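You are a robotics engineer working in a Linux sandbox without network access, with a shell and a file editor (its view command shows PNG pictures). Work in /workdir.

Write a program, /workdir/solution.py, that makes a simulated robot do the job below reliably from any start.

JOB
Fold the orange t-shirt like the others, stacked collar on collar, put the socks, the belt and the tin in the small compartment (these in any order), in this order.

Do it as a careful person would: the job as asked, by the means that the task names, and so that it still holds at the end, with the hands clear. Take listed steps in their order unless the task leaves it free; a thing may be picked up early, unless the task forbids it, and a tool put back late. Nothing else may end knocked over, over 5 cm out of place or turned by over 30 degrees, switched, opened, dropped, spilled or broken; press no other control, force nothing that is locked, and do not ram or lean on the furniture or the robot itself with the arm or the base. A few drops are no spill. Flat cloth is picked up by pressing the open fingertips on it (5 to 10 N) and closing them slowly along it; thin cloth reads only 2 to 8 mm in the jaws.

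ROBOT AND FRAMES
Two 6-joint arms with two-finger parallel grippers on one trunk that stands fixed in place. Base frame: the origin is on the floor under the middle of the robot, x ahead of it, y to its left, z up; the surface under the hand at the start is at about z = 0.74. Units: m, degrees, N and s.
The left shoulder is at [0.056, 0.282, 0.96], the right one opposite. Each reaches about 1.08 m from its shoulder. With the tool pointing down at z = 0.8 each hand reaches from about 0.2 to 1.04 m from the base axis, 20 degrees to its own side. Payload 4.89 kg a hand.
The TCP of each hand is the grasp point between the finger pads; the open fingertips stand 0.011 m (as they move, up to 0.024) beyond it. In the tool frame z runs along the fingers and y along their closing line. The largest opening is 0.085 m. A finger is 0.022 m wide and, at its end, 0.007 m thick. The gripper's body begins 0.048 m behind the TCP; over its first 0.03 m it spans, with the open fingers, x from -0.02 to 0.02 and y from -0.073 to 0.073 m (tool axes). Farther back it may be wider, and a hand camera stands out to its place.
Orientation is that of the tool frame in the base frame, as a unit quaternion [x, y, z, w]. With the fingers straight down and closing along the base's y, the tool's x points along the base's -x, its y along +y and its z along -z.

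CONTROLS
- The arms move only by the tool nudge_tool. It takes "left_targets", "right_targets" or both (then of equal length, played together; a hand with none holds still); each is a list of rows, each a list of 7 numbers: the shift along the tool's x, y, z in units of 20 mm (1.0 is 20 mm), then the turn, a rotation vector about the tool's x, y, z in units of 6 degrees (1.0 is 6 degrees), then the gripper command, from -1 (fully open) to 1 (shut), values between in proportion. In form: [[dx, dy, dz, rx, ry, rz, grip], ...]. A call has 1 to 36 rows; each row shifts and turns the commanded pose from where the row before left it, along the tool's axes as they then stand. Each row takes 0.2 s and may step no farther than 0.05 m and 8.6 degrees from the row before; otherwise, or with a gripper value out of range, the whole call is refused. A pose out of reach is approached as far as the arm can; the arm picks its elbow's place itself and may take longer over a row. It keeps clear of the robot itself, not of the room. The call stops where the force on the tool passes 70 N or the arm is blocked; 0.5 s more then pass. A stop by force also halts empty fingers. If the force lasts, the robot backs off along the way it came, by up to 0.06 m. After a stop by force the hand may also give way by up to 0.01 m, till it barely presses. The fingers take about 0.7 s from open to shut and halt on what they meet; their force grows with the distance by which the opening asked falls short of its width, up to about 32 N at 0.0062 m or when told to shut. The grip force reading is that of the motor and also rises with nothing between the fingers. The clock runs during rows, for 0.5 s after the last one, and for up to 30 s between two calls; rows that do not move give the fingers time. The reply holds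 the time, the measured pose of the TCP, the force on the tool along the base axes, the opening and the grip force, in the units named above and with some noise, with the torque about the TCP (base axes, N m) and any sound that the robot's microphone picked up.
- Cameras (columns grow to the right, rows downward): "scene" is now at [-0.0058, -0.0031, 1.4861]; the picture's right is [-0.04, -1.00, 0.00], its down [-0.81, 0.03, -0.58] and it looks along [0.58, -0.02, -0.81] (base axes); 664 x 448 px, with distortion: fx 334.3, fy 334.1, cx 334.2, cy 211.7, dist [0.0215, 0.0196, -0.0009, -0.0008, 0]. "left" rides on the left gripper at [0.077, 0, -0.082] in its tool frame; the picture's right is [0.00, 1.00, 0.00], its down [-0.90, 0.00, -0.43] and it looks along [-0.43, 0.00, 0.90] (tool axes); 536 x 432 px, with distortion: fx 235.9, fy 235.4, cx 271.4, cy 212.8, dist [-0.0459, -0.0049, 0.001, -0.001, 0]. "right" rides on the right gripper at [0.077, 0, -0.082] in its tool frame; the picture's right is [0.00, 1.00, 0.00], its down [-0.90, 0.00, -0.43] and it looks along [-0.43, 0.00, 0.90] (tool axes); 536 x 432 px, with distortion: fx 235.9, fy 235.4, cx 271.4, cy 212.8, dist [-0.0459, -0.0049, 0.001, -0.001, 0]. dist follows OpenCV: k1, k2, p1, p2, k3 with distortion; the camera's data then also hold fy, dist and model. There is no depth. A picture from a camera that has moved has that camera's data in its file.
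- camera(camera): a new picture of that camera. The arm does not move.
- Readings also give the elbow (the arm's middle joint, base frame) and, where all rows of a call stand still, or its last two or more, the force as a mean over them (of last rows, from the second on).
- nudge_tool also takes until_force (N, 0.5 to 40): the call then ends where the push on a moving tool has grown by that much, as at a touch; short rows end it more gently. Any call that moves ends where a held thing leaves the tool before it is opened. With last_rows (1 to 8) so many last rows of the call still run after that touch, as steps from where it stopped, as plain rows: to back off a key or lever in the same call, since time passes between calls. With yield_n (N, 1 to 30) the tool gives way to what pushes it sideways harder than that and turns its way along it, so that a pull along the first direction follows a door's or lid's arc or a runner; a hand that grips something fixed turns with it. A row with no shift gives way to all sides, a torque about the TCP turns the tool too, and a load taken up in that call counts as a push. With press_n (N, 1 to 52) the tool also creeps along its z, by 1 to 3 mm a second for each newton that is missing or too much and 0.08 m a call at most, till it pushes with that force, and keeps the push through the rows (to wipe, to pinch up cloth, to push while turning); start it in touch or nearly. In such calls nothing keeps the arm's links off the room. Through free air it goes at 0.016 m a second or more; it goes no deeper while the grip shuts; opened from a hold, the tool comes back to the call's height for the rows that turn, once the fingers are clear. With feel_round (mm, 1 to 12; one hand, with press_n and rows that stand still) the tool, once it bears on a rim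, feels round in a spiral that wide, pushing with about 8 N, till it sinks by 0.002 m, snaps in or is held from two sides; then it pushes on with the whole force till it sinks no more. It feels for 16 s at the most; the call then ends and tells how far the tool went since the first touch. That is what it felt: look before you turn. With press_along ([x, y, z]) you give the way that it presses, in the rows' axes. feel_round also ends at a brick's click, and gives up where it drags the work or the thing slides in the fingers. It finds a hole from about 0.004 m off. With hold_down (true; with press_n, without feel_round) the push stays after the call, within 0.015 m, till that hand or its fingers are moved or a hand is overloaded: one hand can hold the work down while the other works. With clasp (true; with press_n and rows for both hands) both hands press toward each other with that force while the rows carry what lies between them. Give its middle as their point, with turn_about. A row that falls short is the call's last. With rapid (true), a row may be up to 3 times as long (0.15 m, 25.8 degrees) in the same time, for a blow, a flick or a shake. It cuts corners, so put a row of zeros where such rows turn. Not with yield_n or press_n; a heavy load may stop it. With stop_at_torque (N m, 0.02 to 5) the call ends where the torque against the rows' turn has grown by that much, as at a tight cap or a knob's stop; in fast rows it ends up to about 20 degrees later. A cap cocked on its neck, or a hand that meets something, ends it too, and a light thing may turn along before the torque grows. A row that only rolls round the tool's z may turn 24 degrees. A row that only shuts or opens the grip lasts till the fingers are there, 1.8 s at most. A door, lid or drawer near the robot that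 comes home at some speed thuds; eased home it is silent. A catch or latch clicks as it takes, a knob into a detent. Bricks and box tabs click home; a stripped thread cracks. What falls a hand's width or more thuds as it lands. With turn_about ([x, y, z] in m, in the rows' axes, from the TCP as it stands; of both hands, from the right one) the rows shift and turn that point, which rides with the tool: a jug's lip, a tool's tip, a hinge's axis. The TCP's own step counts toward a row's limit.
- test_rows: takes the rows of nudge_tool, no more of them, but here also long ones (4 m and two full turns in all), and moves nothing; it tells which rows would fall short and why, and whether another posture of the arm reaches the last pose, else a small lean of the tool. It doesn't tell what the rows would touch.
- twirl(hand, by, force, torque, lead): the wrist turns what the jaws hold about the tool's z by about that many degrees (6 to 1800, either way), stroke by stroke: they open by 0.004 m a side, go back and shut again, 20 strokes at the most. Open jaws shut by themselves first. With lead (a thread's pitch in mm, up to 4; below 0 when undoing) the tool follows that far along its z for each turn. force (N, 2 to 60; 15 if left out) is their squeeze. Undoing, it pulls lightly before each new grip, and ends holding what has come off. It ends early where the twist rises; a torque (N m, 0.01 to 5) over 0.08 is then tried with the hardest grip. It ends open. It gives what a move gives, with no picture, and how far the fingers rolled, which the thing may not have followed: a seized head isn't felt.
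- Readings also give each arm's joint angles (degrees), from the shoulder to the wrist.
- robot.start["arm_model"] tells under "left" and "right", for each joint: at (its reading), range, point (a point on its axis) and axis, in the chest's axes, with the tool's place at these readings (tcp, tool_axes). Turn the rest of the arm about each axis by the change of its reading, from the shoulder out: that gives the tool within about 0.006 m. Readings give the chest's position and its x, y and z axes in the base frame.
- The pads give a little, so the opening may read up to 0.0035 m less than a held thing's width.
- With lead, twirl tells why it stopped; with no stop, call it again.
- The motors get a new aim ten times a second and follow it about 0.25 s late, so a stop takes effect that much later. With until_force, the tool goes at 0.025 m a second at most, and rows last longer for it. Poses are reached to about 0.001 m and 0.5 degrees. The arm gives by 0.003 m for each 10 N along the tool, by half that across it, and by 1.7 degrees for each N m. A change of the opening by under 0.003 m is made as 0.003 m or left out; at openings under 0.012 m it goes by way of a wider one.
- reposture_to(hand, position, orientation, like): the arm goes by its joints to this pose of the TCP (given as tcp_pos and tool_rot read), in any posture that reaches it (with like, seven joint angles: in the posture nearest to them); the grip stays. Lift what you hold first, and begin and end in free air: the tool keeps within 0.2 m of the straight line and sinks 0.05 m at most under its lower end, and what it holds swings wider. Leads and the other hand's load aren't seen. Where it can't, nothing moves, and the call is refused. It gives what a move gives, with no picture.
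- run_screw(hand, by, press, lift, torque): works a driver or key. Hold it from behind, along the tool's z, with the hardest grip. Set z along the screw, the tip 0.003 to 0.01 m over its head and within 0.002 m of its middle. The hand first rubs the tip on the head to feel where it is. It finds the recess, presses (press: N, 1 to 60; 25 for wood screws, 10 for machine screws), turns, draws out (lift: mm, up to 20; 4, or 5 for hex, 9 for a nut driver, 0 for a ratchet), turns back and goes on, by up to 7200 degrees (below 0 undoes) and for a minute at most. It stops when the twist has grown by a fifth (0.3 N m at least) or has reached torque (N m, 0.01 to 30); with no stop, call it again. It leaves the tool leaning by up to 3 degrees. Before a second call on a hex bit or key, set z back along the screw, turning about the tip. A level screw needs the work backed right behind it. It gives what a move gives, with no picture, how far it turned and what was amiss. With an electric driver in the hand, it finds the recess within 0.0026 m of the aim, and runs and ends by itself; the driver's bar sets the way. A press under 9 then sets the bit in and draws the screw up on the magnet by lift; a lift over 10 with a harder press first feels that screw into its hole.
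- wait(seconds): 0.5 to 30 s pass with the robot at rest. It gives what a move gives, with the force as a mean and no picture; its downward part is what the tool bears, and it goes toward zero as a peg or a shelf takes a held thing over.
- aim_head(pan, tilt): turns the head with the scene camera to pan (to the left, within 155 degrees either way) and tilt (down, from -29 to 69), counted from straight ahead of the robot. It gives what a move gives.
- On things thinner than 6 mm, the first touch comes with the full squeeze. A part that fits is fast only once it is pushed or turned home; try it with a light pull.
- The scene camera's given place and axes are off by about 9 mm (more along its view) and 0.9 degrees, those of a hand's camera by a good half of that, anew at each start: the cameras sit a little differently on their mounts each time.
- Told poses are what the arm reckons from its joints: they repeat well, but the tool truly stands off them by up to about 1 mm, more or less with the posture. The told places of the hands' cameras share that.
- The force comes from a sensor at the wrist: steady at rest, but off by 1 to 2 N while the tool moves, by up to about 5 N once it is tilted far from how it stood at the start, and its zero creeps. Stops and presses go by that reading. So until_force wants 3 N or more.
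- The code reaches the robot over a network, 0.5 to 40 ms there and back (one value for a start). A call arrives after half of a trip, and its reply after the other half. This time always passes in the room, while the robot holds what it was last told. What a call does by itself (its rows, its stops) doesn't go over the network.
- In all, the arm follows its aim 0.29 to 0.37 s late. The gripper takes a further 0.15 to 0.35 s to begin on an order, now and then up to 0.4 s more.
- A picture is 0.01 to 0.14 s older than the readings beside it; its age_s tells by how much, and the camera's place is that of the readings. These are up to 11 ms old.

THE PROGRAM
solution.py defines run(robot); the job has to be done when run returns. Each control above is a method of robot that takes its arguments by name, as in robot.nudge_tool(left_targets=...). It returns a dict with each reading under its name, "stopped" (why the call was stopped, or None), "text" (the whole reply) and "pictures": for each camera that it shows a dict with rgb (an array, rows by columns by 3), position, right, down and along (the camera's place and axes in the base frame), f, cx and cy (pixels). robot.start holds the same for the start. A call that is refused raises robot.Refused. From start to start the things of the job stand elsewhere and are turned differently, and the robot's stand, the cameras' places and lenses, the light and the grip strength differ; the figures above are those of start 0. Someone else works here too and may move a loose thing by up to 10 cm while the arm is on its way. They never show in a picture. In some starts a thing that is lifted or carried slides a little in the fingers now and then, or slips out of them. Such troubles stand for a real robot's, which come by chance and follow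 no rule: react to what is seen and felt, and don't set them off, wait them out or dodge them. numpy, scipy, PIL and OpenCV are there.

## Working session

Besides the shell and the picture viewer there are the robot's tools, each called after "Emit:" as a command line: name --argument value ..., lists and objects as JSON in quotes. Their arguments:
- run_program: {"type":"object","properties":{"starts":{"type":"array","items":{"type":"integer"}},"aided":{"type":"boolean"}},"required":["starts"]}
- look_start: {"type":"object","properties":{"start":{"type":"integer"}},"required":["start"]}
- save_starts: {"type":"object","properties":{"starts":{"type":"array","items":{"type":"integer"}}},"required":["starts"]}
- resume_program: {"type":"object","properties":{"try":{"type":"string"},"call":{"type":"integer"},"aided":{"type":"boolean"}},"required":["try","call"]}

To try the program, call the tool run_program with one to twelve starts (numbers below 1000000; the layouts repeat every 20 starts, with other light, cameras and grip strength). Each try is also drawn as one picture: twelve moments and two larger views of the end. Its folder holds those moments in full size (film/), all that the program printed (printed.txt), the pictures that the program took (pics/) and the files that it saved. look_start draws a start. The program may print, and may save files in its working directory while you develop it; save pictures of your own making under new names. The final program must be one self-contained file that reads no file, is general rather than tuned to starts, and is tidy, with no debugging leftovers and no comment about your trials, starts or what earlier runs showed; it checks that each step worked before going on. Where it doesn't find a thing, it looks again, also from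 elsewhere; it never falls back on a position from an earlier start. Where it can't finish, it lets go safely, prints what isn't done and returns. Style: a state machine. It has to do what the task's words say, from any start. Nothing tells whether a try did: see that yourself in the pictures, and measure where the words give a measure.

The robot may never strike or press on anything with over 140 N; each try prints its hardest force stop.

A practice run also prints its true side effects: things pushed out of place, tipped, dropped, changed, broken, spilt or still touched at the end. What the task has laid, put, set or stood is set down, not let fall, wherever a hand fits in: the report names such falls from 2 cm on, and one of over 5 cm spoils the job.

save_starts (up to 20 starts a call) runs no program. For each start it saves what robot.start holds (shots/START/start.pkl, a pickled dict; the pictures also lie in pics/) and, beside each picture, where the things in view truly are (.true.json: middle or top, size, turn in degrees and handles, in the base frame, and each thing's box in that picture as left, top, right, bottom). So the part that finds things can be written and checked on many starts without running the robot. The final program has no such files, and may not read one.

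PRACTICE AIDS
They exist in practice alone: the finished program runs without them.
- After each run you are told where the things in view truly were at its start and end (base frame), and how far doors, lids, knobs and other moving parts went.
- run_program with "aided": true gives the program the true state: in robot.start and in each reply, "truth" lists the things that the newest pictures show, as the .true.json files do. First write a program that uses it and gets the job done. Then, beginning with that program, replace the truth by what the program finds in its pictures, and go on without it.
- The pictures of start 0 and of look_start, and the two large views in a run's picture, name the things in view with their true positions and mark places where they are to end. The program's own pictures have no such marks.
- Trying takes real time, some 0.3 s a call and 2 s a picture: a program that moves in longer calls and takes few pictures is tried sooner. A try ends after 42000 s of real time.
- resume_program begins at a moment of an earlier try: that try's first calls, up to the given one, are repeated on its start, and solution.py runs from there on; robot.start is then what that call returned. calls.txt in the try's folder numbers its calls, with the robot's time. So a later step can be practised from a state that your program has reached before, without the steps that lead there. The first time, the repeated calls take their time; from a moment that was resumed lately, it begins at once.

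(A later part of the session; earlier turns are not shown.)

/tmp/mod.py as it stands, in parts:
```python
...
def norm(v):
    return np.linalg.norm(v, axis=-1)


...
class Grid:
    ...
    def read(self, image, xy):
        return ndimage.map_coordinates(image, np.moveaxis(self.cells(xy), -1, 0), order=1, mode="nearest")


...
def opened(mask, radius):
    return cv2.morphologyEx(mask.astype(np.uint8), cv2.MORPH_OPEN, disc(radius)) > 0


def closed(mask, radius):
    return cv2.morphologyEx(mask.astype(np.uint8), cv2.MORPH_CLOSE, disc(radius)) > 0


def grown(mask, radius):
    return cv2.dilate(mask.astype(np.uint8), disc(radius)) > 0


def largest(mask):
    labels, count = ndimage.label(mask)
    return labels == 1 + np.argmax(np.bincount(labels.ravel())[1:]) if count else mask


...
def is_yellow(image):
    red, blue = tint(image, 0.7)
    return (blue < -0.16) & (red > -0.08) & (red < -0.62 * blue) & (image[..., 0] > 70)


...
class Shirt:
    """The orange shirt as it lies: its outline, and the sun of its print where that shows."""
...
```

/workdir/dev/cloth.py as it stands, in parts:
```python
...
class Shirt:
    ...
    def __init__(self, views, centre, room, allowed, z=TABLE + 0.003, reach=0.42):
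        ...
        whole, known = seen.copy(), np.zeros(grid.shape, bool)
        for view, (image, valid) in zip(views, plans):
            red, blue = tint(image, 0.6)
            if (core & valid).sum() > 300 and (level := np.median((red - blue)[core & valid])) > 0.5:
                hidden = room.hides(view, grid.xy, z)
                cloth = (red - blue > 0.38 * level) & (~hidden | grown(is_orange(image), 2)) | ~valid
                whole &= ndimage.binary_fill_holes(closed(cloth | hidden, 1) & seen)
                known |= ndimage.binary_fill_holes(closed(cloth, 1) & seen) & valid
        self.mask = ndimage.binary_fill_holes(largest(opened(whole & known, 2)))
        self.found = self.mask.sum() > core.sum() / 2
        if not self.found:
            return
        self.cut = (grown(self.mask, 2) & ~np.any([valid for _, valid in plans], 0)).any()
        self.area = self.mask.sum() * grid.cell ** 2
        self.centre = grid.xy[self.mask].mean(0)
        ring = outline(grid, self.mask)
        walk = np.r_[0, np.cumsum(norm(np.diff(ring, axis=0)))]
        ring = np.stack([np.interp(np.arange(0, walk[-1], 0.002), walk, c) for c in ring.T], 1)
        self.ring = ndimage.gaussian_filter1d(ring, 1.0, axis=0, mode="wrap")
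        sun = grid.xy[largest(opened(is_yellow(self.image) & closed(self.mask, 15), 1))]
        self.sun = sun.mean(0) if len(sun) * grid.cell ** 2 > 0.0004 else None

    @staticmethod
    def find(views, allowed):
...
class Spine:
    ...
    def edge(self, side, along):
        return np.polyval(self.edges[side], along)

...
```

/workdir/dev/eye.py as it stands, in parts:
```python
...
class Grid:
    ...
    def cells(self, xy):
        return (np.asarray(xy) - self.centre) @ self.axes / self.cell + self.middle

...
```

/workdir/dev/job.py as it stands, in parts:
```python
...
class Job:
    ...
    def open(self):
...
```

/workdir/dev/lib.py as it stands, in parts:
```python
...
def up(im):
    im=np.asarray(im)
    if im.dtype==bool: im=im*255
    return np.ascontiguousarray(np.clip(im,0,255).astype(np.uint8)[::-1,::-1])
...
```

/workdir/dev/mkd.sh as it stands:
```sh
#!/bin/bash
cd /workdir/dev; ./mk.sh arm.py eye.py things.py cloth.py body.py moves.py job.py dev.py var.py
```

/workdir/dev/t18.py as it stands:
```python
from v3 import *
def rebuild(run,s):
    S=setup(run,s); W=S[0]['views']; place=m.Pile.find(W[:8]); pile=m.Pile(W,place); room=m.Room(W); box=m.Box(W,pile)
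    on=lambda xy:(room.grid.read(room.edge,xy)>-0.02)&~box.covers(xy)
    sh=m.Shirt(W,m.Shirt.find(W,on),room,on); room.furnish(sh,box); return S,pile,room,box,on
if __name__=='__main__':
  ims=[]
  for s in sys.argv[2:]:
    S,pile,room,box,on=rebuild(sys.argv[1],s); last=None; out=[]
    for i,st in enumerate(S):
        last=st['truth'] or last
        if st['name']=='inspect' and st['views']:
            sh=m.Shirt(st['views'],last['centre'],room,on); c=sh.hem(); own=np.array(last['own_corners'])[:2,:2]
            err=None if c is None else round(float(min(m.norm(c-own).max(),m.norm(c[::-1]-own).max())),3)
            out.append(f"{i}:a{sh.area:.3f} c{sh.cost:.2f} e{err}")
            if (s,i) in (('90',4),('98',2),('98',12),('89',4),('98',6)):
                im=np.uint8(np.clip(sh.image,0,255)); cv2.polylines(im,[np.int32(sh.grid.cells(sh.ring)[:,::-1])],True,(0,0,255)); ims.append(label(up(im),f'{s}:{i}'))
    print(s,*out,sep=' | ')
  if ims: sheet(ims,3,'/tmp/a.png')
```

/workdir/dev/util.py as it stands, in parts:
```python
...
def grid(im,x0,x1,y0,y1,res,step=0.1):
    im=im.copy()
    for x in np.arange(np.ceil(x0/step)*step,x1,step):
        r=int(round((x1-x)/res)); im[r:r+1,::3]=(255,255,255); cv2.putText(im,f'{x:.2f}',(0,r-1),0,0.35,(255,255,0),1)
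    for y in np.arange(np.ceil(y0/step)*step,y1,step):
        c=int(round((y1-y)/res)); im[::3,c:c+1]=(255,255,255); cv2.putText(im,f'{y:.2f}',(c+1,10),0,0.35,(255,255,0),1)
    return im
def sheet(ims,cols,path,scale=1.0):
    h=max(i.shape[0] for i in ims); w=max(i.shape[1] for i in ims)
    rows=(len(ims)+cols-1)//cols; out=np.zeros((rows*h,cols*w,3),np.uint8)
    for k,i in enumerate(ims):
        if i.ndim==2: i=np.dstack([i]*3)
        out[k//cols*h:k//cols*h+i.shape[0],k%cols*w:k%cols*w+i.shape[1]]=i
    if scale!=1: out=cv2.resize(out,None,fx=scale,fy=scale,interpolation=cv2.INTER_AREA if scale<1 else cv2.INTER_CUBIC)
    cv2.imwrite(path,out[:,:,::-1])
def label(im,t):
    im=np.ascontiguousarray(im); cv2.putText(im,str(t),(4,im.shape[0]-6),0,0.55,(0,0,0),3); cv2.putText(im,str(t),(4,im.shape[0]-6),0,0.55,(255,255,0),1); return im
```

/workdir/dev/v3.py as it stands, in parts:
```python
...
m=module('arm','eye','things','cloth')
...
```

```bash
cd /workdir/dev; cat eye.py; cat lib.py; cat > t20.py <<'EOF'
from t18 import *
ims=[]
for s in sys.argv[2:]:
    S,pile,room,box,on=rebuild(sys.argv[1],s); last=None; n=0
    for i,st in enumerate(S):
        last=st['truth'] or last
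        if st['name']=='check_side' and st['views'] and n<1:
            n+=1
            sh=m.Shirt(st['views'],last['centre'],room,on)
            im=np.uint8(np.clip(sh.image,0,255)); cv2.polylines(im,[np.int32(sh.grid.cells(sh.ring)[:,::-1])],True,(0,0,255)); ims.append(label(up(im[70:-70,70:-70]),f'{s}:{i}'))
sheet(ims,3,'/tmp/a.png')
EOF
python3 t20.py 012 50 53 42 49 57 41
```

```text
# ---------------------------------------------------------------- cameras

class Grid:
    """A level raster in the base frame: rows run along the heading, columns to its left."""

    def __init__(self, centre, reach, cell, yaw=0.0):
        self.cell, self.axes, self.centre = cell, turned(yaw), np.array(centre[:2], float)
        self.middle = np.round(np.array(reach) / cell)
        self.u, self.v = (np.arange(-m, m + 1) * cell for m in self.middle)
        self.xy = self.centre + np.stack(np.meshgrid(self.u, self.v, indexing="ij"), -1) @ self.axes.T
        self.shape = self.xy.shape[:2]

    def world(self, cells):
        return self.centre + (np.asarray(cells) - self.middle) * self.cell @ self.axes.T

    def cells(self, xy):
        return (np.asarray(xy) - self.centre) @ self.axes / self.cell + self.middle

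    def read(self, image, xy):
        return ndimage.map_coordinates(image, np.moveaxis(self.cells(xy), -1, 0), order=1, mode="nearest")


class Camera:
    """What is learnt about a hand's camera: how it sits on its mount, and how it renders the table."""

    def __init__(self):
        self.mount = np.zeros(6)
        self.white = np.ones(3)


class View:
    """A picture of a hand's camera, taken with the fingers open."""
    FINGERS = np.array([(0, 298), (88, 288), (158, 236), (209, 236), (207, 300), (197, 346), (345, 346),
                        (333, 300), (331, 236), (384, 236), (452, 288), (536, 298), (536, 432), (0, 432)])

    def __init__(self, picture, camera):
        self.camera = camera
        self.rgb = np.asarray(picture["rgb"], np.float32)
        self.told = np.array(picture["position"]), np.array([picture[k] for k in ("right", "down", "along")])
        self.lens = np.array([[picture["f"], 0, picture["cx"]], [0, picture.get("fy", picture["f"]), picture["cy"]],
                              [0, 0, 1.0]])
        self.dist = np.array(picture.get("dist", np.zeros(5)), float)
        self.open = np.ones(self.rgb.shape[:2], np.uint8)
        cv2.fillPoly(self.open, [self.FINGERS], 0)

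    def placed(self):
        place, axes = self.told
        mount = self.camera.mount
        return place + mount[:3] @ axes, Rotation.from_rotvec(mount[3:]).as_matrix() @ axes

    def pixels(self, xy, z):
        place, axes = self.placed()
        c = (xy - place[:2]) @ axes[:, :2].T + (z - place[2]) * axes[:, 2]
        depth = np.maximum(c[..., 2], 1e-3)
        x, y = c[..., 0] / depth, c[..., 1] / depth
        r2 = np.minimum(x * x + y * y, 3.0)
        k1, k2, p1, p2, k3 = self.dist
        gain = 1 + r2 * (k1 + r2 * (k2 + r2 * k3))
        bent = np.stack([x * gain + 2 * p1 * x * y + p2 * (r2 + 2 * x * x),
                         y * gain + p1 * (r2 + 2 * y * y) + 2 * p2 * x * y], -1)
        bent[r2 >= 3.0] = -9.0
        return (bent * self.lens.diagonal()[:2] + self.lens[:2, 2]).astype(np.float32)

    def rays(self, pixels):
        flat = cv2.undistortPoints(np.asarray(pixels, float).reshape(-1, 1, 2), self.lens, self.dist)[:, 0]
        return np.c_[flat, np.ones(len(flat))]

    def meet(self, rays, z):
        place, axes = self.placed()
        ways = rays @ axes
        return place[:2] + ways[:, :2] * (z - place[2]) / ways[:, 2:]

    def plan(self, grid, z):
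        """The picture laid on a level grid, balanced so that the table is grey, and where it is valid."""
        uv = self.pixels(grid.xy, z)
        image = cv2.remap(self.rgb, uv[..., 0], uv[..., 1], cv2.INTER_LINEAR, borderMode=cv2.BORDER_REPLICATE)
        valid = cv2.remap(self.open, uv[..., 0], uv[..., 1], cv2.INTER_NEAREST) > 0
        return image / self.camera.white.astype(np.float32), valid

    def slant(self, xy, z=TABLE):
        place = self.placed()[0]
        return norm(xy - place[:2]) / (place[2] - z)


def tint(image, blur=0.0):
    """Red and blue against green, as logarithms: both are 0 on the table."""
    if blur:
        image = cv2.GaussianBlur(image, (0, 0), blur)
    logs = np.log(image + 6.0)
    return logs[..., 0] - logs[..., 1], logs[..., 2] - logs[..., 1]


def disc(radius):
    return cv2.getStructuringElement(cv2.MORPH_ELLIPSE, (2 * radius + 1,) * 2)


def opened(mask, radius):
    return cv2.morphologyEx(mask.astype(np.uint8), cv2.MORPH_OPEN, disc(radius)) > 0


def closed(mask, radius):
    return cv2.morphologyEx(mask.astype(np.uint8), cv2.MORPH_CLOSE, disc(radius)) > 0


def grown(mask, radius):
    return cv2.dilate(mask.astype(np.uint8), disc(radius)) > 0


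def largest(mask):
    labels, count = ndimage.label(mask)
    return labels == 1 + np.argmax(np.bincount(labels.ravel())[1:]) if count else mask


def outline(grid, mask):
    """The border of a mask's largest patch, anticlockwise in the base frame."""
    rings = cv2.findContours(mask.astype(np.uint8), cv2.RETR_EXTERNAL, cv2.CHAIN_APPROX_NONE)[0]
    ring = grid.world(max(rings, key=cv2.contourArea)[:, 0, ::-1])
    return ring if cv2.contourArea(np.float32(ring), True) > 0 else ring[::-1]


def is_table(image, blur=1.2):
    red, blue = tint(image, blur)
    return (np.abs(red) < 0.05) & (np.abs(blue) < 0.075) & (image[..., 1] > 40)


def is_orange(image):
    red, blue = tint(image)
    return (red > 0.28) & (blue < -0.1) & (red - blue > 0.55) & (image[..., 0] > 45)


def balance(views):
    """Takes the commonest pale colour in front of the robot as the table's, for each camera."""
    grid = Grid((0.62, 0.05), (0.27, 0.45), 0.005)
    for camera in {v.camera for v in views}:
        camera.white = np.ones(3)
        plans = [v.plan(grid, TABLE) for v in views if v.camera is camera]
        seen = np.concatenate([cv2.blur(im, (3, 3))[valid] for im, valid in plans])
        seen = seen[(seen[:, 1] > 70) & (seen.max(1) < 250)]
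        tints = np.log(seen[:, [0, 2]] + 1) - np.log(seen[:, 1:2] + 1)
        counts, *edges = np.histogram2d(*tints.T, bins=60, range=[(-0.45, 0.45)] * 2)
        peak = np.unravel_index(np.argmax(ndimage.gaussian_filter(counts, 1.2)), counts.shape)
        close = norm(tints - [e[k] + 0.0075 for e, k in zip(edges, peak)]) < 0.04
        red, blue = np.exp(np.median(tints[close], 0))
        camera.white = np.array([red, 1.0, blue])


def table_matches(views, search):
    """Pairs of rays to the same marks on the table, from two views each."""
    grid, half = Grid((0.62, 0.08), (0.42, 0.66), 0.002), 11
    plans = []
    for view in views:
        image, valid = view.plan(grid, TABLE)
        grey = np.log(image.sum(-1) + 20)
        bare = closed(is_table(image), 3) & valid & (view.slant(grid.xy) < 1.25)
        plans.append((cv2.GaussianBlur(grey, (0, 0), 0.9) - cv2.GaussianBlur(grey, (0, 0), 3.0),
                      ndimage.minimum_filter(bare, 2 * half + 9, mode="constant")))
    found = []
    for i, (first, room) in enumerate(plans):
        for j in range(i + 1, len(plans)):
            second = np.pad(plans[j][0], search)
            marks = cv2.goodFeaturesToTrack(first, 40, 0.02, 14, mask=np.uint8(room & plans[j][1]), blockSize=7)
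            pairs = []
            for c, r in [] if marks is None else np.int32(marks[:, 0]):
                fit = cv2.matchTemplate(second[r - half:r + half + 1 + 2 * search, c - half:c + half + 1 + 2 * search],
                                        first[r - half:r + half + 1, c - half:c + half + 1], cv2.TM_CCOEFF_NORMED)
                a, b = np.unravel_index(np.argmax(fit), fit.shape)
                if fit[a, b] > 0.6 and 0 < min(a, b) and max(a, b) < 2 * search:
                    fine = [(p[2] - p[0]) / (2 * (2 * p[1] - p[0] - p[2]) + 1e-9)
                            for p in (fit[a - 1:a + 2, b], fit[a, b - 1:b + 2])]
                    pairs.append([(r, c), (r + a - search + fine[0], c + b - search + fine[1])])
            if pairs:
                spots = grid.world(np.array(pairs))
                found.append([(v, v.rays(v.pixels(spots[:, k], TABLE))) for k, v in enumerate((views[i], views[j]))])
    return found


def calibrate(views):
    """Fits the cameras' mounts so that the marks on the table coincide in all views. Returns the misfit (m)."""
    cameras = list({v.camera: None for v in views})
    spread = np.tile([0.004, 0.004, 0.007, 0.007, 0.007, 0.007], len(cameras))

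    def misfit(mounts, matches):
        for camera, mount in zip(cameras, (mounts * spread).reshape(-1, 6)):
            camera.mount = mount
        gaps = [(a.meet(p, TABLE) - b.meet(q, TABLE)).ravel() / 0.001 for (a, p), (b, q) in matches]
        return np.concatenate(gaps + [0.7 * mounts])

    mounts, left = np.zeros(len(spread)), np.inf
    for search, loss in ((12, "soft_l1"), (4, "cauchy")):
        matches = table_matches(views, search)
        if sum(len(m[0][1]) for m in matches) < 20:
            break
        mounts = least_squares(misfit, mounts, loss=loss, args=(matches,), max_nfev=25).x
        left = 0.001 * np.median(np.abs(misfit(mounts, matches)))
    return left
import glob,json,os,sys,types,cv2,numpy as np
def module(*names):
    m=types.ModuleType('m'); src=''.join(open('/workdir/dev/'+n+'.py').read() for n in names); open('/tmp/mod.py','w').write(src); exec(compile(src,'/tmp/mod.py','exec'),m.__dict__); return m
def pic(f):
    d=json.load(open(f[:-4]+'.json')); d['rgb']=cv2.imread(f)[:,:,::-1].copy(); return d
def views(m,run,s,skip0=True):
    cams={h:m.Camera() for h in m.HANDS}; out=[]
    for f in sorted(glob.glob(f'/workdir/runs/{run}_start{s}/pics/*.png')):
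        n,h=os.path.basename(f)[:-4].split('_')
        if h in cams and (n!='000' or not skip0):
            v=m.View(pic(f),cams[h]); v.n=int(n); v.hand=h; out.append(v)
    return out,cams
def truth(s):
    T={}
    for k in (s%20,s%20+20):
      for f in glob.glob(f'/workdir/shots/{k}/pics/*.true.json'):
        for t in json.load(open(f))['things']:
            n=t['name']
            if n=='folded t-shirt' and t['centre'][2]<0.77: continue
            T.setdefault(n,t)
    return T
def up(im):
    im=np.asarray(im)
    if im.dtype==bool: im=im*255
    return np.ascontiguousarray(np.clip(im,0,255).astype(np.uint8)[::-1,::-1])
from util import sheet,label
SURVEY=[62,69,78,70,72,77,71,73,75,67,76,61]
np.set_printoptions(precision=3,suppress=True,linewidth=200)
```

View /tmp/a.png

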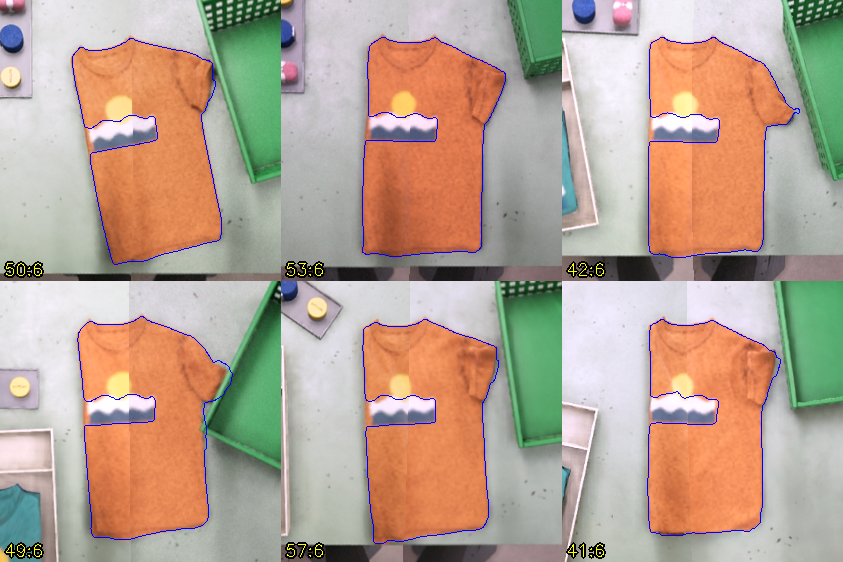

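```bash
cd /workdir/dev; python3 - <<'EOF'
s=open('cloth.py').read()
s=s.replace('''        self.mask = ndimage.binary_fill_holes(largest(opened(whole & known, 2)))
''','''        cloth = opened(whole & known, 2)
        sun = grid.xy[largest(opened(is_yellow(self.image) & largest(closed(cloth, 18)), 1))]
        self.sun = sun.mean(0) if len(sun) * grid.cell ** 2 > 0.0004 else None
        self.mask = ndimage.binary_fill_holes(largest(cloth if self.sun is None else cloth | self.print_in(cloth)))
''')
s=s.replace('''        sun = grid.xy[largest(opened(is_yellow(self.image) & closed(self.mask, 15), 1))]
        self.sun = sun.mean(0) if len(sun) * grid.cell ** 2 > 0.0004 else None

''','''
    def print_in(self, cloth):
        """The gap in the cloth beside the sun: the print's pale band, which a fold may bring to the edge."""
        away = norm(self.grid.xy - self.sun)
        hull = np.zeros(self.grid.shape, np.uint8)
        cv2.fillConvexPoly(hull, cv2.convexHull(np.argwhere(cloth & (away < 0.135))[:, ::-1]), 1)
        gaps, _ = ndimage.label(opened((hull > 0) & ~cloth, 2))
        return grown(np.isin(gaps, gaps[(gaps > 0) & (away < 0.045)]), 2) & (hull > 0)

''')
open('cloth.py','w').write(s)
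EOF
python3 t20.py 012 50 53 42 49 57 41; cp /tmp/a.png /tmp/b.png; python3 v3.py 012 check_stack 0.17 53 55 59; grep -h "misfit" ../runs/012_start{53,55,59}/log.txt; for s in 53 55 59; do grep "TRUTH orange" ../runs/012_start$s/log.txt | tail -1; ls ../runs/012_start$s/pics/*.png | tail -1; done; grep -n "def is_yellow" -A4 *.py | head
```

```text
  > check_stack (0.3s): State.CHECK_ITEMS misfit(min,max,size) [-0.015 -0.    -0.041  0.006 -0.026  0.007]
  > check_stack (0.3s): State.CHECK_ITEMS misfit(min,max,size) [-0.012  0.001  0.006  0.01   0.018  0.01 ]
  > check_stack (0.2s): State.CHECK_ITEMS misfit(min,max,size) [-0.016 -0.012 -0.002  0.007  0.014  0.019]
   TRUTH orange t-shirt {'centre': [0.482, 0.444, 0.798], 'corners': [[0.4, 0.345, 0.791], [0.61, 0.373, 0.8], [0.575, 0.543, 0.795], [0.371, 0.491, 0.809]], 'top_z': 0.821, 'own_corners': [[0.554, 0.524, 0.795], [0.566, 0.44, 0.79], [0.535, 0.5, 0.799], [0.498, 0.501, 0.81]], 'lies_open': 0.27, 'neck': [0.596, 0.457, 0.787]}
../runs/012_start53/pics/218_left.png
   TRUTH orange t-shirt {'centre': [0.355, 0.504, 0.797], 'corners': [[0.28, 0.4, 0.791], [0.482, 0.415, 0.791], [0.453, 0.609, 0.806], [0.247, 0.57, 0.799]], 'top_z': 0.82, 'own_corners': [[0.42, 0.564, 0.791], [0.431, 0.437, 0.797], [0.419, 0.541, 0.798], [0.416, 0.492, 0.789]], 'lies_open': 0.31, 'neck': [0.475, 0.521, 0.787]}
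../runs/012_start55/pics/218_left.png
   TRUTH orange t-shirt {'centre': [0.404, 0.321, 0.8], 'corners': [[0.508, 0.209, 0.801], [0.51, 0.422, 0.787], [0.308, 0.405, 0.809], [0.302, 0.245, 0.798]], 'top_z': 0.822, 'own_corners': [[0.477, 0.336, 0.789], [0.467, 0.28, 0.795], [0.485, 0.345, 0.795], [0.465, 0.304, 0.792]], 'lies_open': 0.3, 'neck': [0.523, 0.316, 0.787]}
../runs/012_start59/pics/138_left.png
things.py:32:def is_yellow(image):
things.py-33-    red, blue = tint(image, 0.7)
things.py-34-    return (blue < -0.16) & (red > -0.08) & (red < -0.62 * blue) & (image[..., 0] > 70)
things.py-35-
things.py-36-
```

View /tmp/b.png

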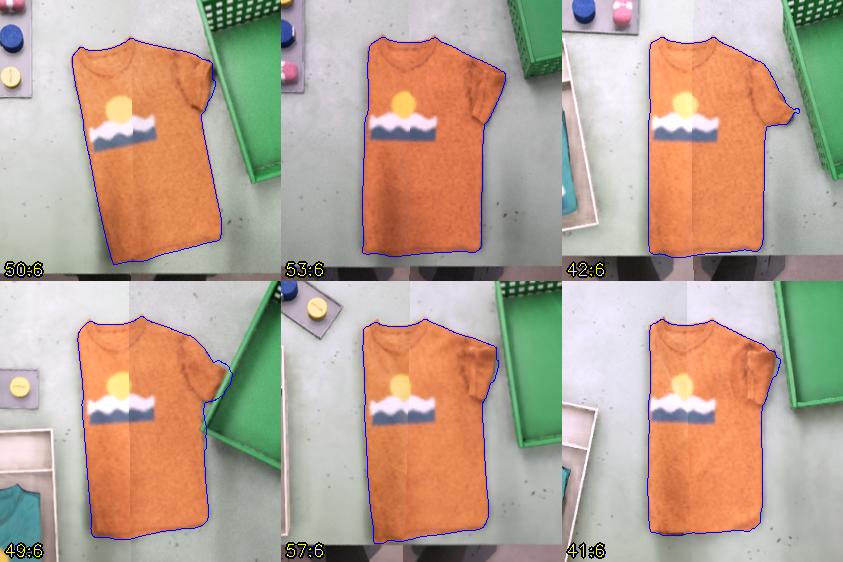

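View /tmp/a.png

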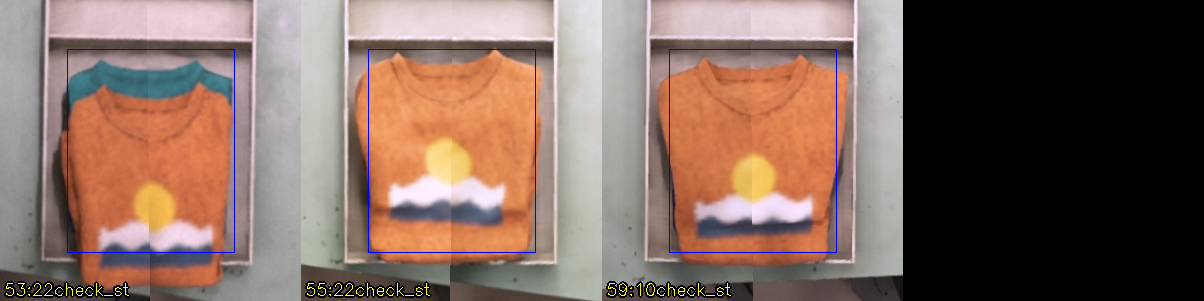

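```bash
cd /workdir/dev; python3 - <<'EOF'
import cv2,glob,numpy as np
ims=[cv2.imread(sorted(glob.glob(f'/workdir/runs/012_start{s}/pics/*.png'))[-1])[20:300] for s in (53,55,59)]
cv2.imwrite('/tmp/a.png',np.hstack(ims))
EOF
for s in 53 59; do awk '/== STATE stack/{f=1} /== STATE check_items/{f=0} f' ../runs/012_start$s/log.txt | cut -c1-330; done; cat body.py
```

```text
== STATE stack
[131] t=257.8 real=8492 n=8 ['rapid'] stop=None m=0.127 | l [0.787 0.479 0.999] [ 0.  0. -0.] F[-0.7  0.2 -0.1] w=85.1 | r [ 0.45  -0.3    1.059] [-0.  0.  0.] F[-0.6  0.1 -0.2] w=85.1
[132] camera left
  > track (0.1s): True 0.40 [0.747 0.484] 8.5
[133] t=261.6 real=8506 n=8 ['rapid'] stop=None m=0.021 | l [0.554 0.053 0.837] [-95.  -0.  -5.] F[0.1 0.5 0.1] w=85.1 | r [ 0.543 -0.072  0.839] [85.  0.  5.] F[-0.7 -0.2  0.2] w=85.1
[134] camera left
[135] camera right
  > still_at (0.0s): 0.85
  > still_at (0.0s): 0.83
[136] t=263.3 real=8525 n=5 [] stop=None m=0.020 | l [0.555 0.051 0.748] [-95.  -0.  -5.] F[-0.8  0.5  0.9] w=70.0 | r [ 0.544 -0.073  0.749] [85.  0.  5.] F[-0.7 -0.4  0.1] w=70.4
[137] t=267.0 real=8617 n=4 ['press_n'] stop=None m=0.021 | l [0.556 0.05  0.745] [-95.  -0.  -6.] F[0.7 1.5 7.3] w=7.6 | r [ 0.545 -0.072  0.745] [86.  1.  5.] F[0.1 1.7 7.4] w=7.2
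[138] t=272.3 real=8723 n=23 [] stop=None m=0.021 | l [0.632 0.53  1.022] [-80.   1.  -5.] F[-0.9 -0.2 -0.3] w=6.8 | r [0.656 0.409 1.019] [100.  24.  30.] F[0.1 0.7 0.5] w=6.8
[139] t=275.6 real=8811 n=13 [] stop=None m=0.016 | l [0.401 0.487 0.804] [-79.  13.  -3.] F[-0.7  0.2  0.6] w=6.8 | r [0.423 0.366 0.805] [100.  14.   8.] F[-0.4  0.   0.7] w=6.8
[140] t=279.0 real=8860 n=9 [] stop=None m=0.020 | l [0.559 0.517 0.898] [-79.   1.  -5.] F[-2.  -0.1  0.1] w=30.1 | r [0.58  0.396 0.898] [101.  10.  16.] F[-0.2 -0.2  0.1] w=29.5
== STATE check_stack
[141] t=282.8 real=8870 n=11 ['rapid'] stop=None m=0.217 | l [0.513 0.491 1.05 ] [-80.  -0.  -0.] F[-0.4  0.5 -0.5] w=85.1 | r [ 0.449 -0.3    1.06 ] [ 0. -0.  0.] F[-0.4 -0.2 -0.3] w=85.1
[142] camera left
   TRUTH orange t-shirt {'centre': [0.482, 0.444, 0.798], 'corners': [[0.4, 0.345, 0.791], [0.61, 0.373, 0.8], [0.575, 0.543, 0.795], [0.371, 0.491, 0.809]], 'top_z': 0.821, 'own_corners': [[0.554, 0.524, 0.795], [0.566, 0.44, 0.79], [0.535, 0.5, 0.799], [0.498, 0.501, 0.81]], 'lies_open': 0.27, 'neck': [0.596, 0.457, 0.787]}
[143] t=286.9 real=8882 n=12 ['rapid'] stop=None m=0.249 | l [0.529 0.405 1.051] [101.   0.  -0.] F[-0.3  0.2  0.5] w=85.1 | r [ 0.449 -0.3    1.06 ] [ 0. -0.  0.] F[-0.3  0.1 -0.6] w=85.1
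[144] camera left
  > check_stack (0.3s): State.CHECK_ITEMS misfit(min,max,size) [-0.015 -0.    -0.041  0.006 -0.026  0.007]
== STATE stack
[ 61] t=117.3 real=4119 n=6 ['rapid'] stop=None m=0.217 | l [0.68  0.315 1.   ] [-0.  0.  0.] F[ 0.2 -0.3  0.1] w=84.8 | r [ 0.45 -0.3   1.06] [-0.  0. -0.] F[-0.1  0.5  0. ] w=85.3
[ 62] camera left
  > track (0.0s): True 0.40 [0.639 0.312] -3.6
[ 63] t=119.4 real=4129 n=6 ['rapid'] stop=None m=0.019 | l [0.479 0.025 0.84 ] [-95.  -0.  -3.] F[ 0.2 -0.6  0.1] w=84.8 | r [ 0.468 -0.108  0.841] [86. -0.  3.] F[-0.5 -0.8  0.7] w=85.3
[ 64] camera left
[ 65] camera right
  > still_at (0.0s): 0.83
  > still_at (0.0s): 0.85
[ 66] t=121.2 real=4194 n=5 [] stop=None m=0.020 | l [0.481 0.026 0.75 ] [-95.  -0.  -3.] F[ 0.2 -0.1  0.7] w=70.8 | r [ 0.47  -0.108  0.748] [85.  0.  3.] F[-0.5  0.3  0.3] w=70.3
[ 67] t=125.1 real=4646 n=4 ['press_n'] stop=None m=0.021 | l [0.482 0.025 0.745] [-95.  -0.  -3.] F[ 0.6 -1.5  6.8] w=6.7 | r [ 0.47  -0.108  0.745] [85.  0.  3.] F[-0.7 -0.4  7.7] w=6.7
[ 68] t=129.8 real=5043 n=20 [] stop=None m=0.017 | l [0.551 0.384 1.028] [-93.  -0.  -3.] F[-0.2 -0.7 -0.6] w=6.3 | r [0.544 0.251 1.026] [87. -0.  3.] F[-0.6 -0.3 -0.1] w=6.3
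[ 69] t=133.1 real=5485 n=13 [] stop=None m=0.012 | l [0.333 0.394 0.805] [-93.  -2.  -1.] F[ 0.3 -0.4  1. ] w=6.3 | r [0.329 0.26  0.803] [87.  1.  3.] F[ 0.1 -0.5  1.1] w=6.3
[ 70] t=136.4 real=5658 n=8 [] stop=None m=0.021 | l [0.477 0.388 0.897] [-93.  -0.  -3.] F[-0.6 -0.2 -0.1] w=30.4 | r [0.469 0.253 0.898] [87.  0.  3.] F[-1.1 -0.4  0.3] w=30.4
== STATE check_stack
[ 71] t=139.8 real=5672 n=9 ['rapid'] stop=None m=0.217 | l [0.426 0.366 1.051] [-93.   0.  -0.] F[-0.1  0.   0.1] w=85.3 | r [ 0.454 -0.3    1.061] [ 0. -0.  0.] F[-0.7  0.5  0.3] w=84.8
[ 72] camera left
   TRUTH orange t-shirt {'centre': [0.404, 0.321, 0.8], 'corners': [[0.508, 0.209, 0.801], [0.51, 0.422, 0.787], [0.308, 0.405, 0.809], [0.302, 0.245, 0.798]], 'top_z': 0.822, 'own_corners': [[0.477, 0.336, 0.789], [0.467, 0.28, 0.795], [0.485, 0.345, 0.795], [0.465, 0.304, 0.792]], 'lies_open': 0.3, 'neck': [0.523, 0.316, 0.787
[ 73] t=143.0 real=5687 n=12 ['rapid'] stop=None m=0.224 | l [0.422 0.28  1.049] [88. -0.  0.] F[-0.1  0.1  0.1] w=85.3 | r [ 0.451 -0.3    1.06 ] [ 0.  0. -0.] F[-0.3  0.   0.1] w=84.8
[ 74] camera left
  > check_stack (0.2s): State.CHECK_ITEMS misfit(min,max,size) [-0.016 -0.012 -0.002  0.007  0.014  0.019]


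# ---------------------------------------------------------------- the robot

class Trouble(Exception):
    """A step did not go as planned."""


class Slip(Trouble):
    """What a hand held has left it; rest is the part of the path that was still to go."""

    def __init__(self, rest):
        super().__init__("something slipped out of the fingers")
        self.rest = rest


PARKED = {hand: pose((0.45, 0.3 * SIDE[hand]), 1.06, 0, gap=FULL) for hand in HANDS}


class Body:
    """Moves the two arms through poses, and takes pictures."""
    CRUISE = TABLE + 0.17

    def __init__(self, robot):
        self.robot, self.reading = robot, robot.start
        self.cameras = {name: Camera() for name in HANDS + ("scene",)}
        self.gaps = {hand: self.width(hand) for hand in HANDS}
        self.room = None

    def call(self, control, **arguments):
        try:
            reply = getattr(self.robot, control)(**arguments)
        except self.robot.Refused as refusal:
            raise Trouble(f"a move was refused: {refusal}") from refusal
        if "left_tcp_pos" in reply:
            self.reading = reply
        return reply

    def width(self, hand):
        return self.reading[f"{hand}_grip_width"]

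    def force(self, hand):
        return np.array(self.reading[f"{hand}_wrist_force"], float)

    def frame(self, hand):
        axes = Rotation.from_quat(self.reading[f"{hand}_tool_rot"]).as_matrix()
        return np.array(self.reading[f"{hand}_tcp_pos"], float), axes

    def at(self, hand):
        tcp, axes = self.frame(hand)
        way = axes[:, 2]
        lean = unit(heading(way)) * np.degrees(np.arccos(np.clip(-way[2], -1, 1)))
        upright = Rotation.from_rotvec([-lean[1], lean[0], 0], degrees=True).apply(-axes[:, 0])
        tip = tcp + TIP * way
        return ARMS[hand].unwound(pose(tip, tip[2], heading(upright), lean, self.gaps[hand]))

    def stance(self, hands=HANDS):
        return {hand: self.at(hand) for hand in hands}

    def holds(self, hand):
        return self.gaps[hand] == 0 and self.width(hand) > 0.0012

    def targets(self, hand, poses):
        """Poses as the rows of nudge_tool; the first starts where a pressing arm was told to be."""
        places, axes = frames(poses)
        tcp, now = self.frame(hand)
        tcp += now[:, 2] * 0.0003 * max(0.0, -self.force(hand) @ now[:, 2] - 2)
        axes = np.concatenate([[now], axes])
        shifts = np.einsum("nij,ni->nj", axes[:-1], np.diff(np.vstack([tcp, places]), axis=0))
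        turns = Rotation.from_matrix(axes[:-1].transpose(0, 2, 1) @ axes[1:]).as_rotvec(degrees=True)
        return np.c_[shifts / 0.02, turns / 6, np.clip(1 - 2 * poses[:, 6] / FULL, -1, 1)].tolist()

    def follow(self, path, step=0.045, turn=7.5, **options):
        """Goes through the stances of a path. Returns whether it got to the end with nothing in the way."""
        rows = stepped([self.stance(path[0])] + path, step, turn)
        for first in range(0, len(next(iter(rows.values()))), 36):
            part = {hand: r[first:first + 36] for hand, r in rows.items()}
            reply = self.call("nudge_tool", **{f"{h}_targets": self.targets(h, r) for h, r in part.items()}, **options)
            self.gaps.update({hand: r[-1, 6] for hand, r in part.items()})
            stopped = reply.get("stopped") or ""
            if "left the tool" in stopped:
                reached = first + np.argmin(sum(norm(r[:, :3] - self.at(hand)[:3]) for hand, r in part.items()))
                raise Slip([dict(zip(rows, stance)) for stance in zip(*rows.values())][reached:])
            if stopped and "until_force" in options:
                return False
            if stopped:
                raise Trouble(stopped)
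            if any(norm(self.at(hand)[:3] - r[-1, :3]) > 0.025 for hand, r in part.items()):
                raise Trouble("an arm fell short")
        return True

    def carry(self, path, step=0.045):
        """Follows a path with cloth, to its end even if a pinch gives way. Returns whether all held."""
        try:
            self.follow(path, step)
        except Slip as slip:
            self.carry(slip.rest, step)
        return all(self.holds(hand) for hand in path[0])

    def set_down(self, path, step=0.045):
        """Follows a path that lays cloth down and, once that has come to rest, the part that lets it go."""
        shut = [stance for stance in path if stance["left"][6] == 0]
        held = self.carry(shut, step)
        self.follow(path[len(shut):])
        return held

    def travel(self, goals):
        """Takes empty hands to poses: together where the arms stay clear, else in turn."""
        there = {**self.stance(), **goals}
        here = {hand: moved(self.at(hand), gap=there[hand][6]) for hand in HANDS}
        start, end = ({h: ARMS[h].leaning(moved(q, max(0.0, self.CRUISE - q[2]))) for h, q in s.items()}
                      for s in (here, there))
        vias = [[], *([{**start, h: end[h]}] for h in HANDS), [PARKED],
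                *([{**start, h: PARKED[h]}, {**end, h: PARKED[h]}] for h in HANDS)]
        routes = [[there]] + [[start, *via, end, there] for via in vias]
        need = min(0.02, *(margin(stepped([s, s]), self.room) for s in (here, there))) - 0.004
        route = max(routes, key=lambda r: min(need, margin(stepped([here] + r, 0.03, 10), self.room)))
        self.gaps.update({hand: q[6] for hand, q in here.items()})
        self.follow(route, 0.07, 16, rapid=True)

    def view(self, camera):
        return View(self.call("camera", camera=camera)["pictures"][camera], self.cameras[camera])

    def look(self, stance, hands=None):
        """Pictures from a stance, with the fingers wide open."""
        hands = hands or list(stance)
        self.travel({hand: ARMS[hand].leaning(moved(q, gap=FULL)) for hand, q in stance.items()})
        if min(self.width(hand) for hand in hands) < FULL - 0.004:
            self.call("wait", seconds=0.5)
        return [self.view(hand) for hand in hands]

    def pinch(self, grips, thick, enough):
        """Presses the open fingertips on cloth and shuts them; a hand that catches too little tries again, harder."""
        thin = grips
        for press, rises in ((PRESS, (0.045, 0.02, 0.004, 0.004)), (PRESS + 3, (0.004, 0.01, 0.004))):
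            if thin:
                self.follow([lifted(thin, thick + rise) for rise in rises])
                self.follow([lifted(thin, thick + rise) for rise in (0.001, -0.001, -0.001)] + [lifted(thin, thick - 0.001, 0.0)],
                            press_n=press)
                thin = {hand: q for hand, q in thin.items() if self.width(hand) < enough}
        if not all(self.holds(hand) for hand in grips):
            raise Trouble("a pinch did not hold the cloth")
```

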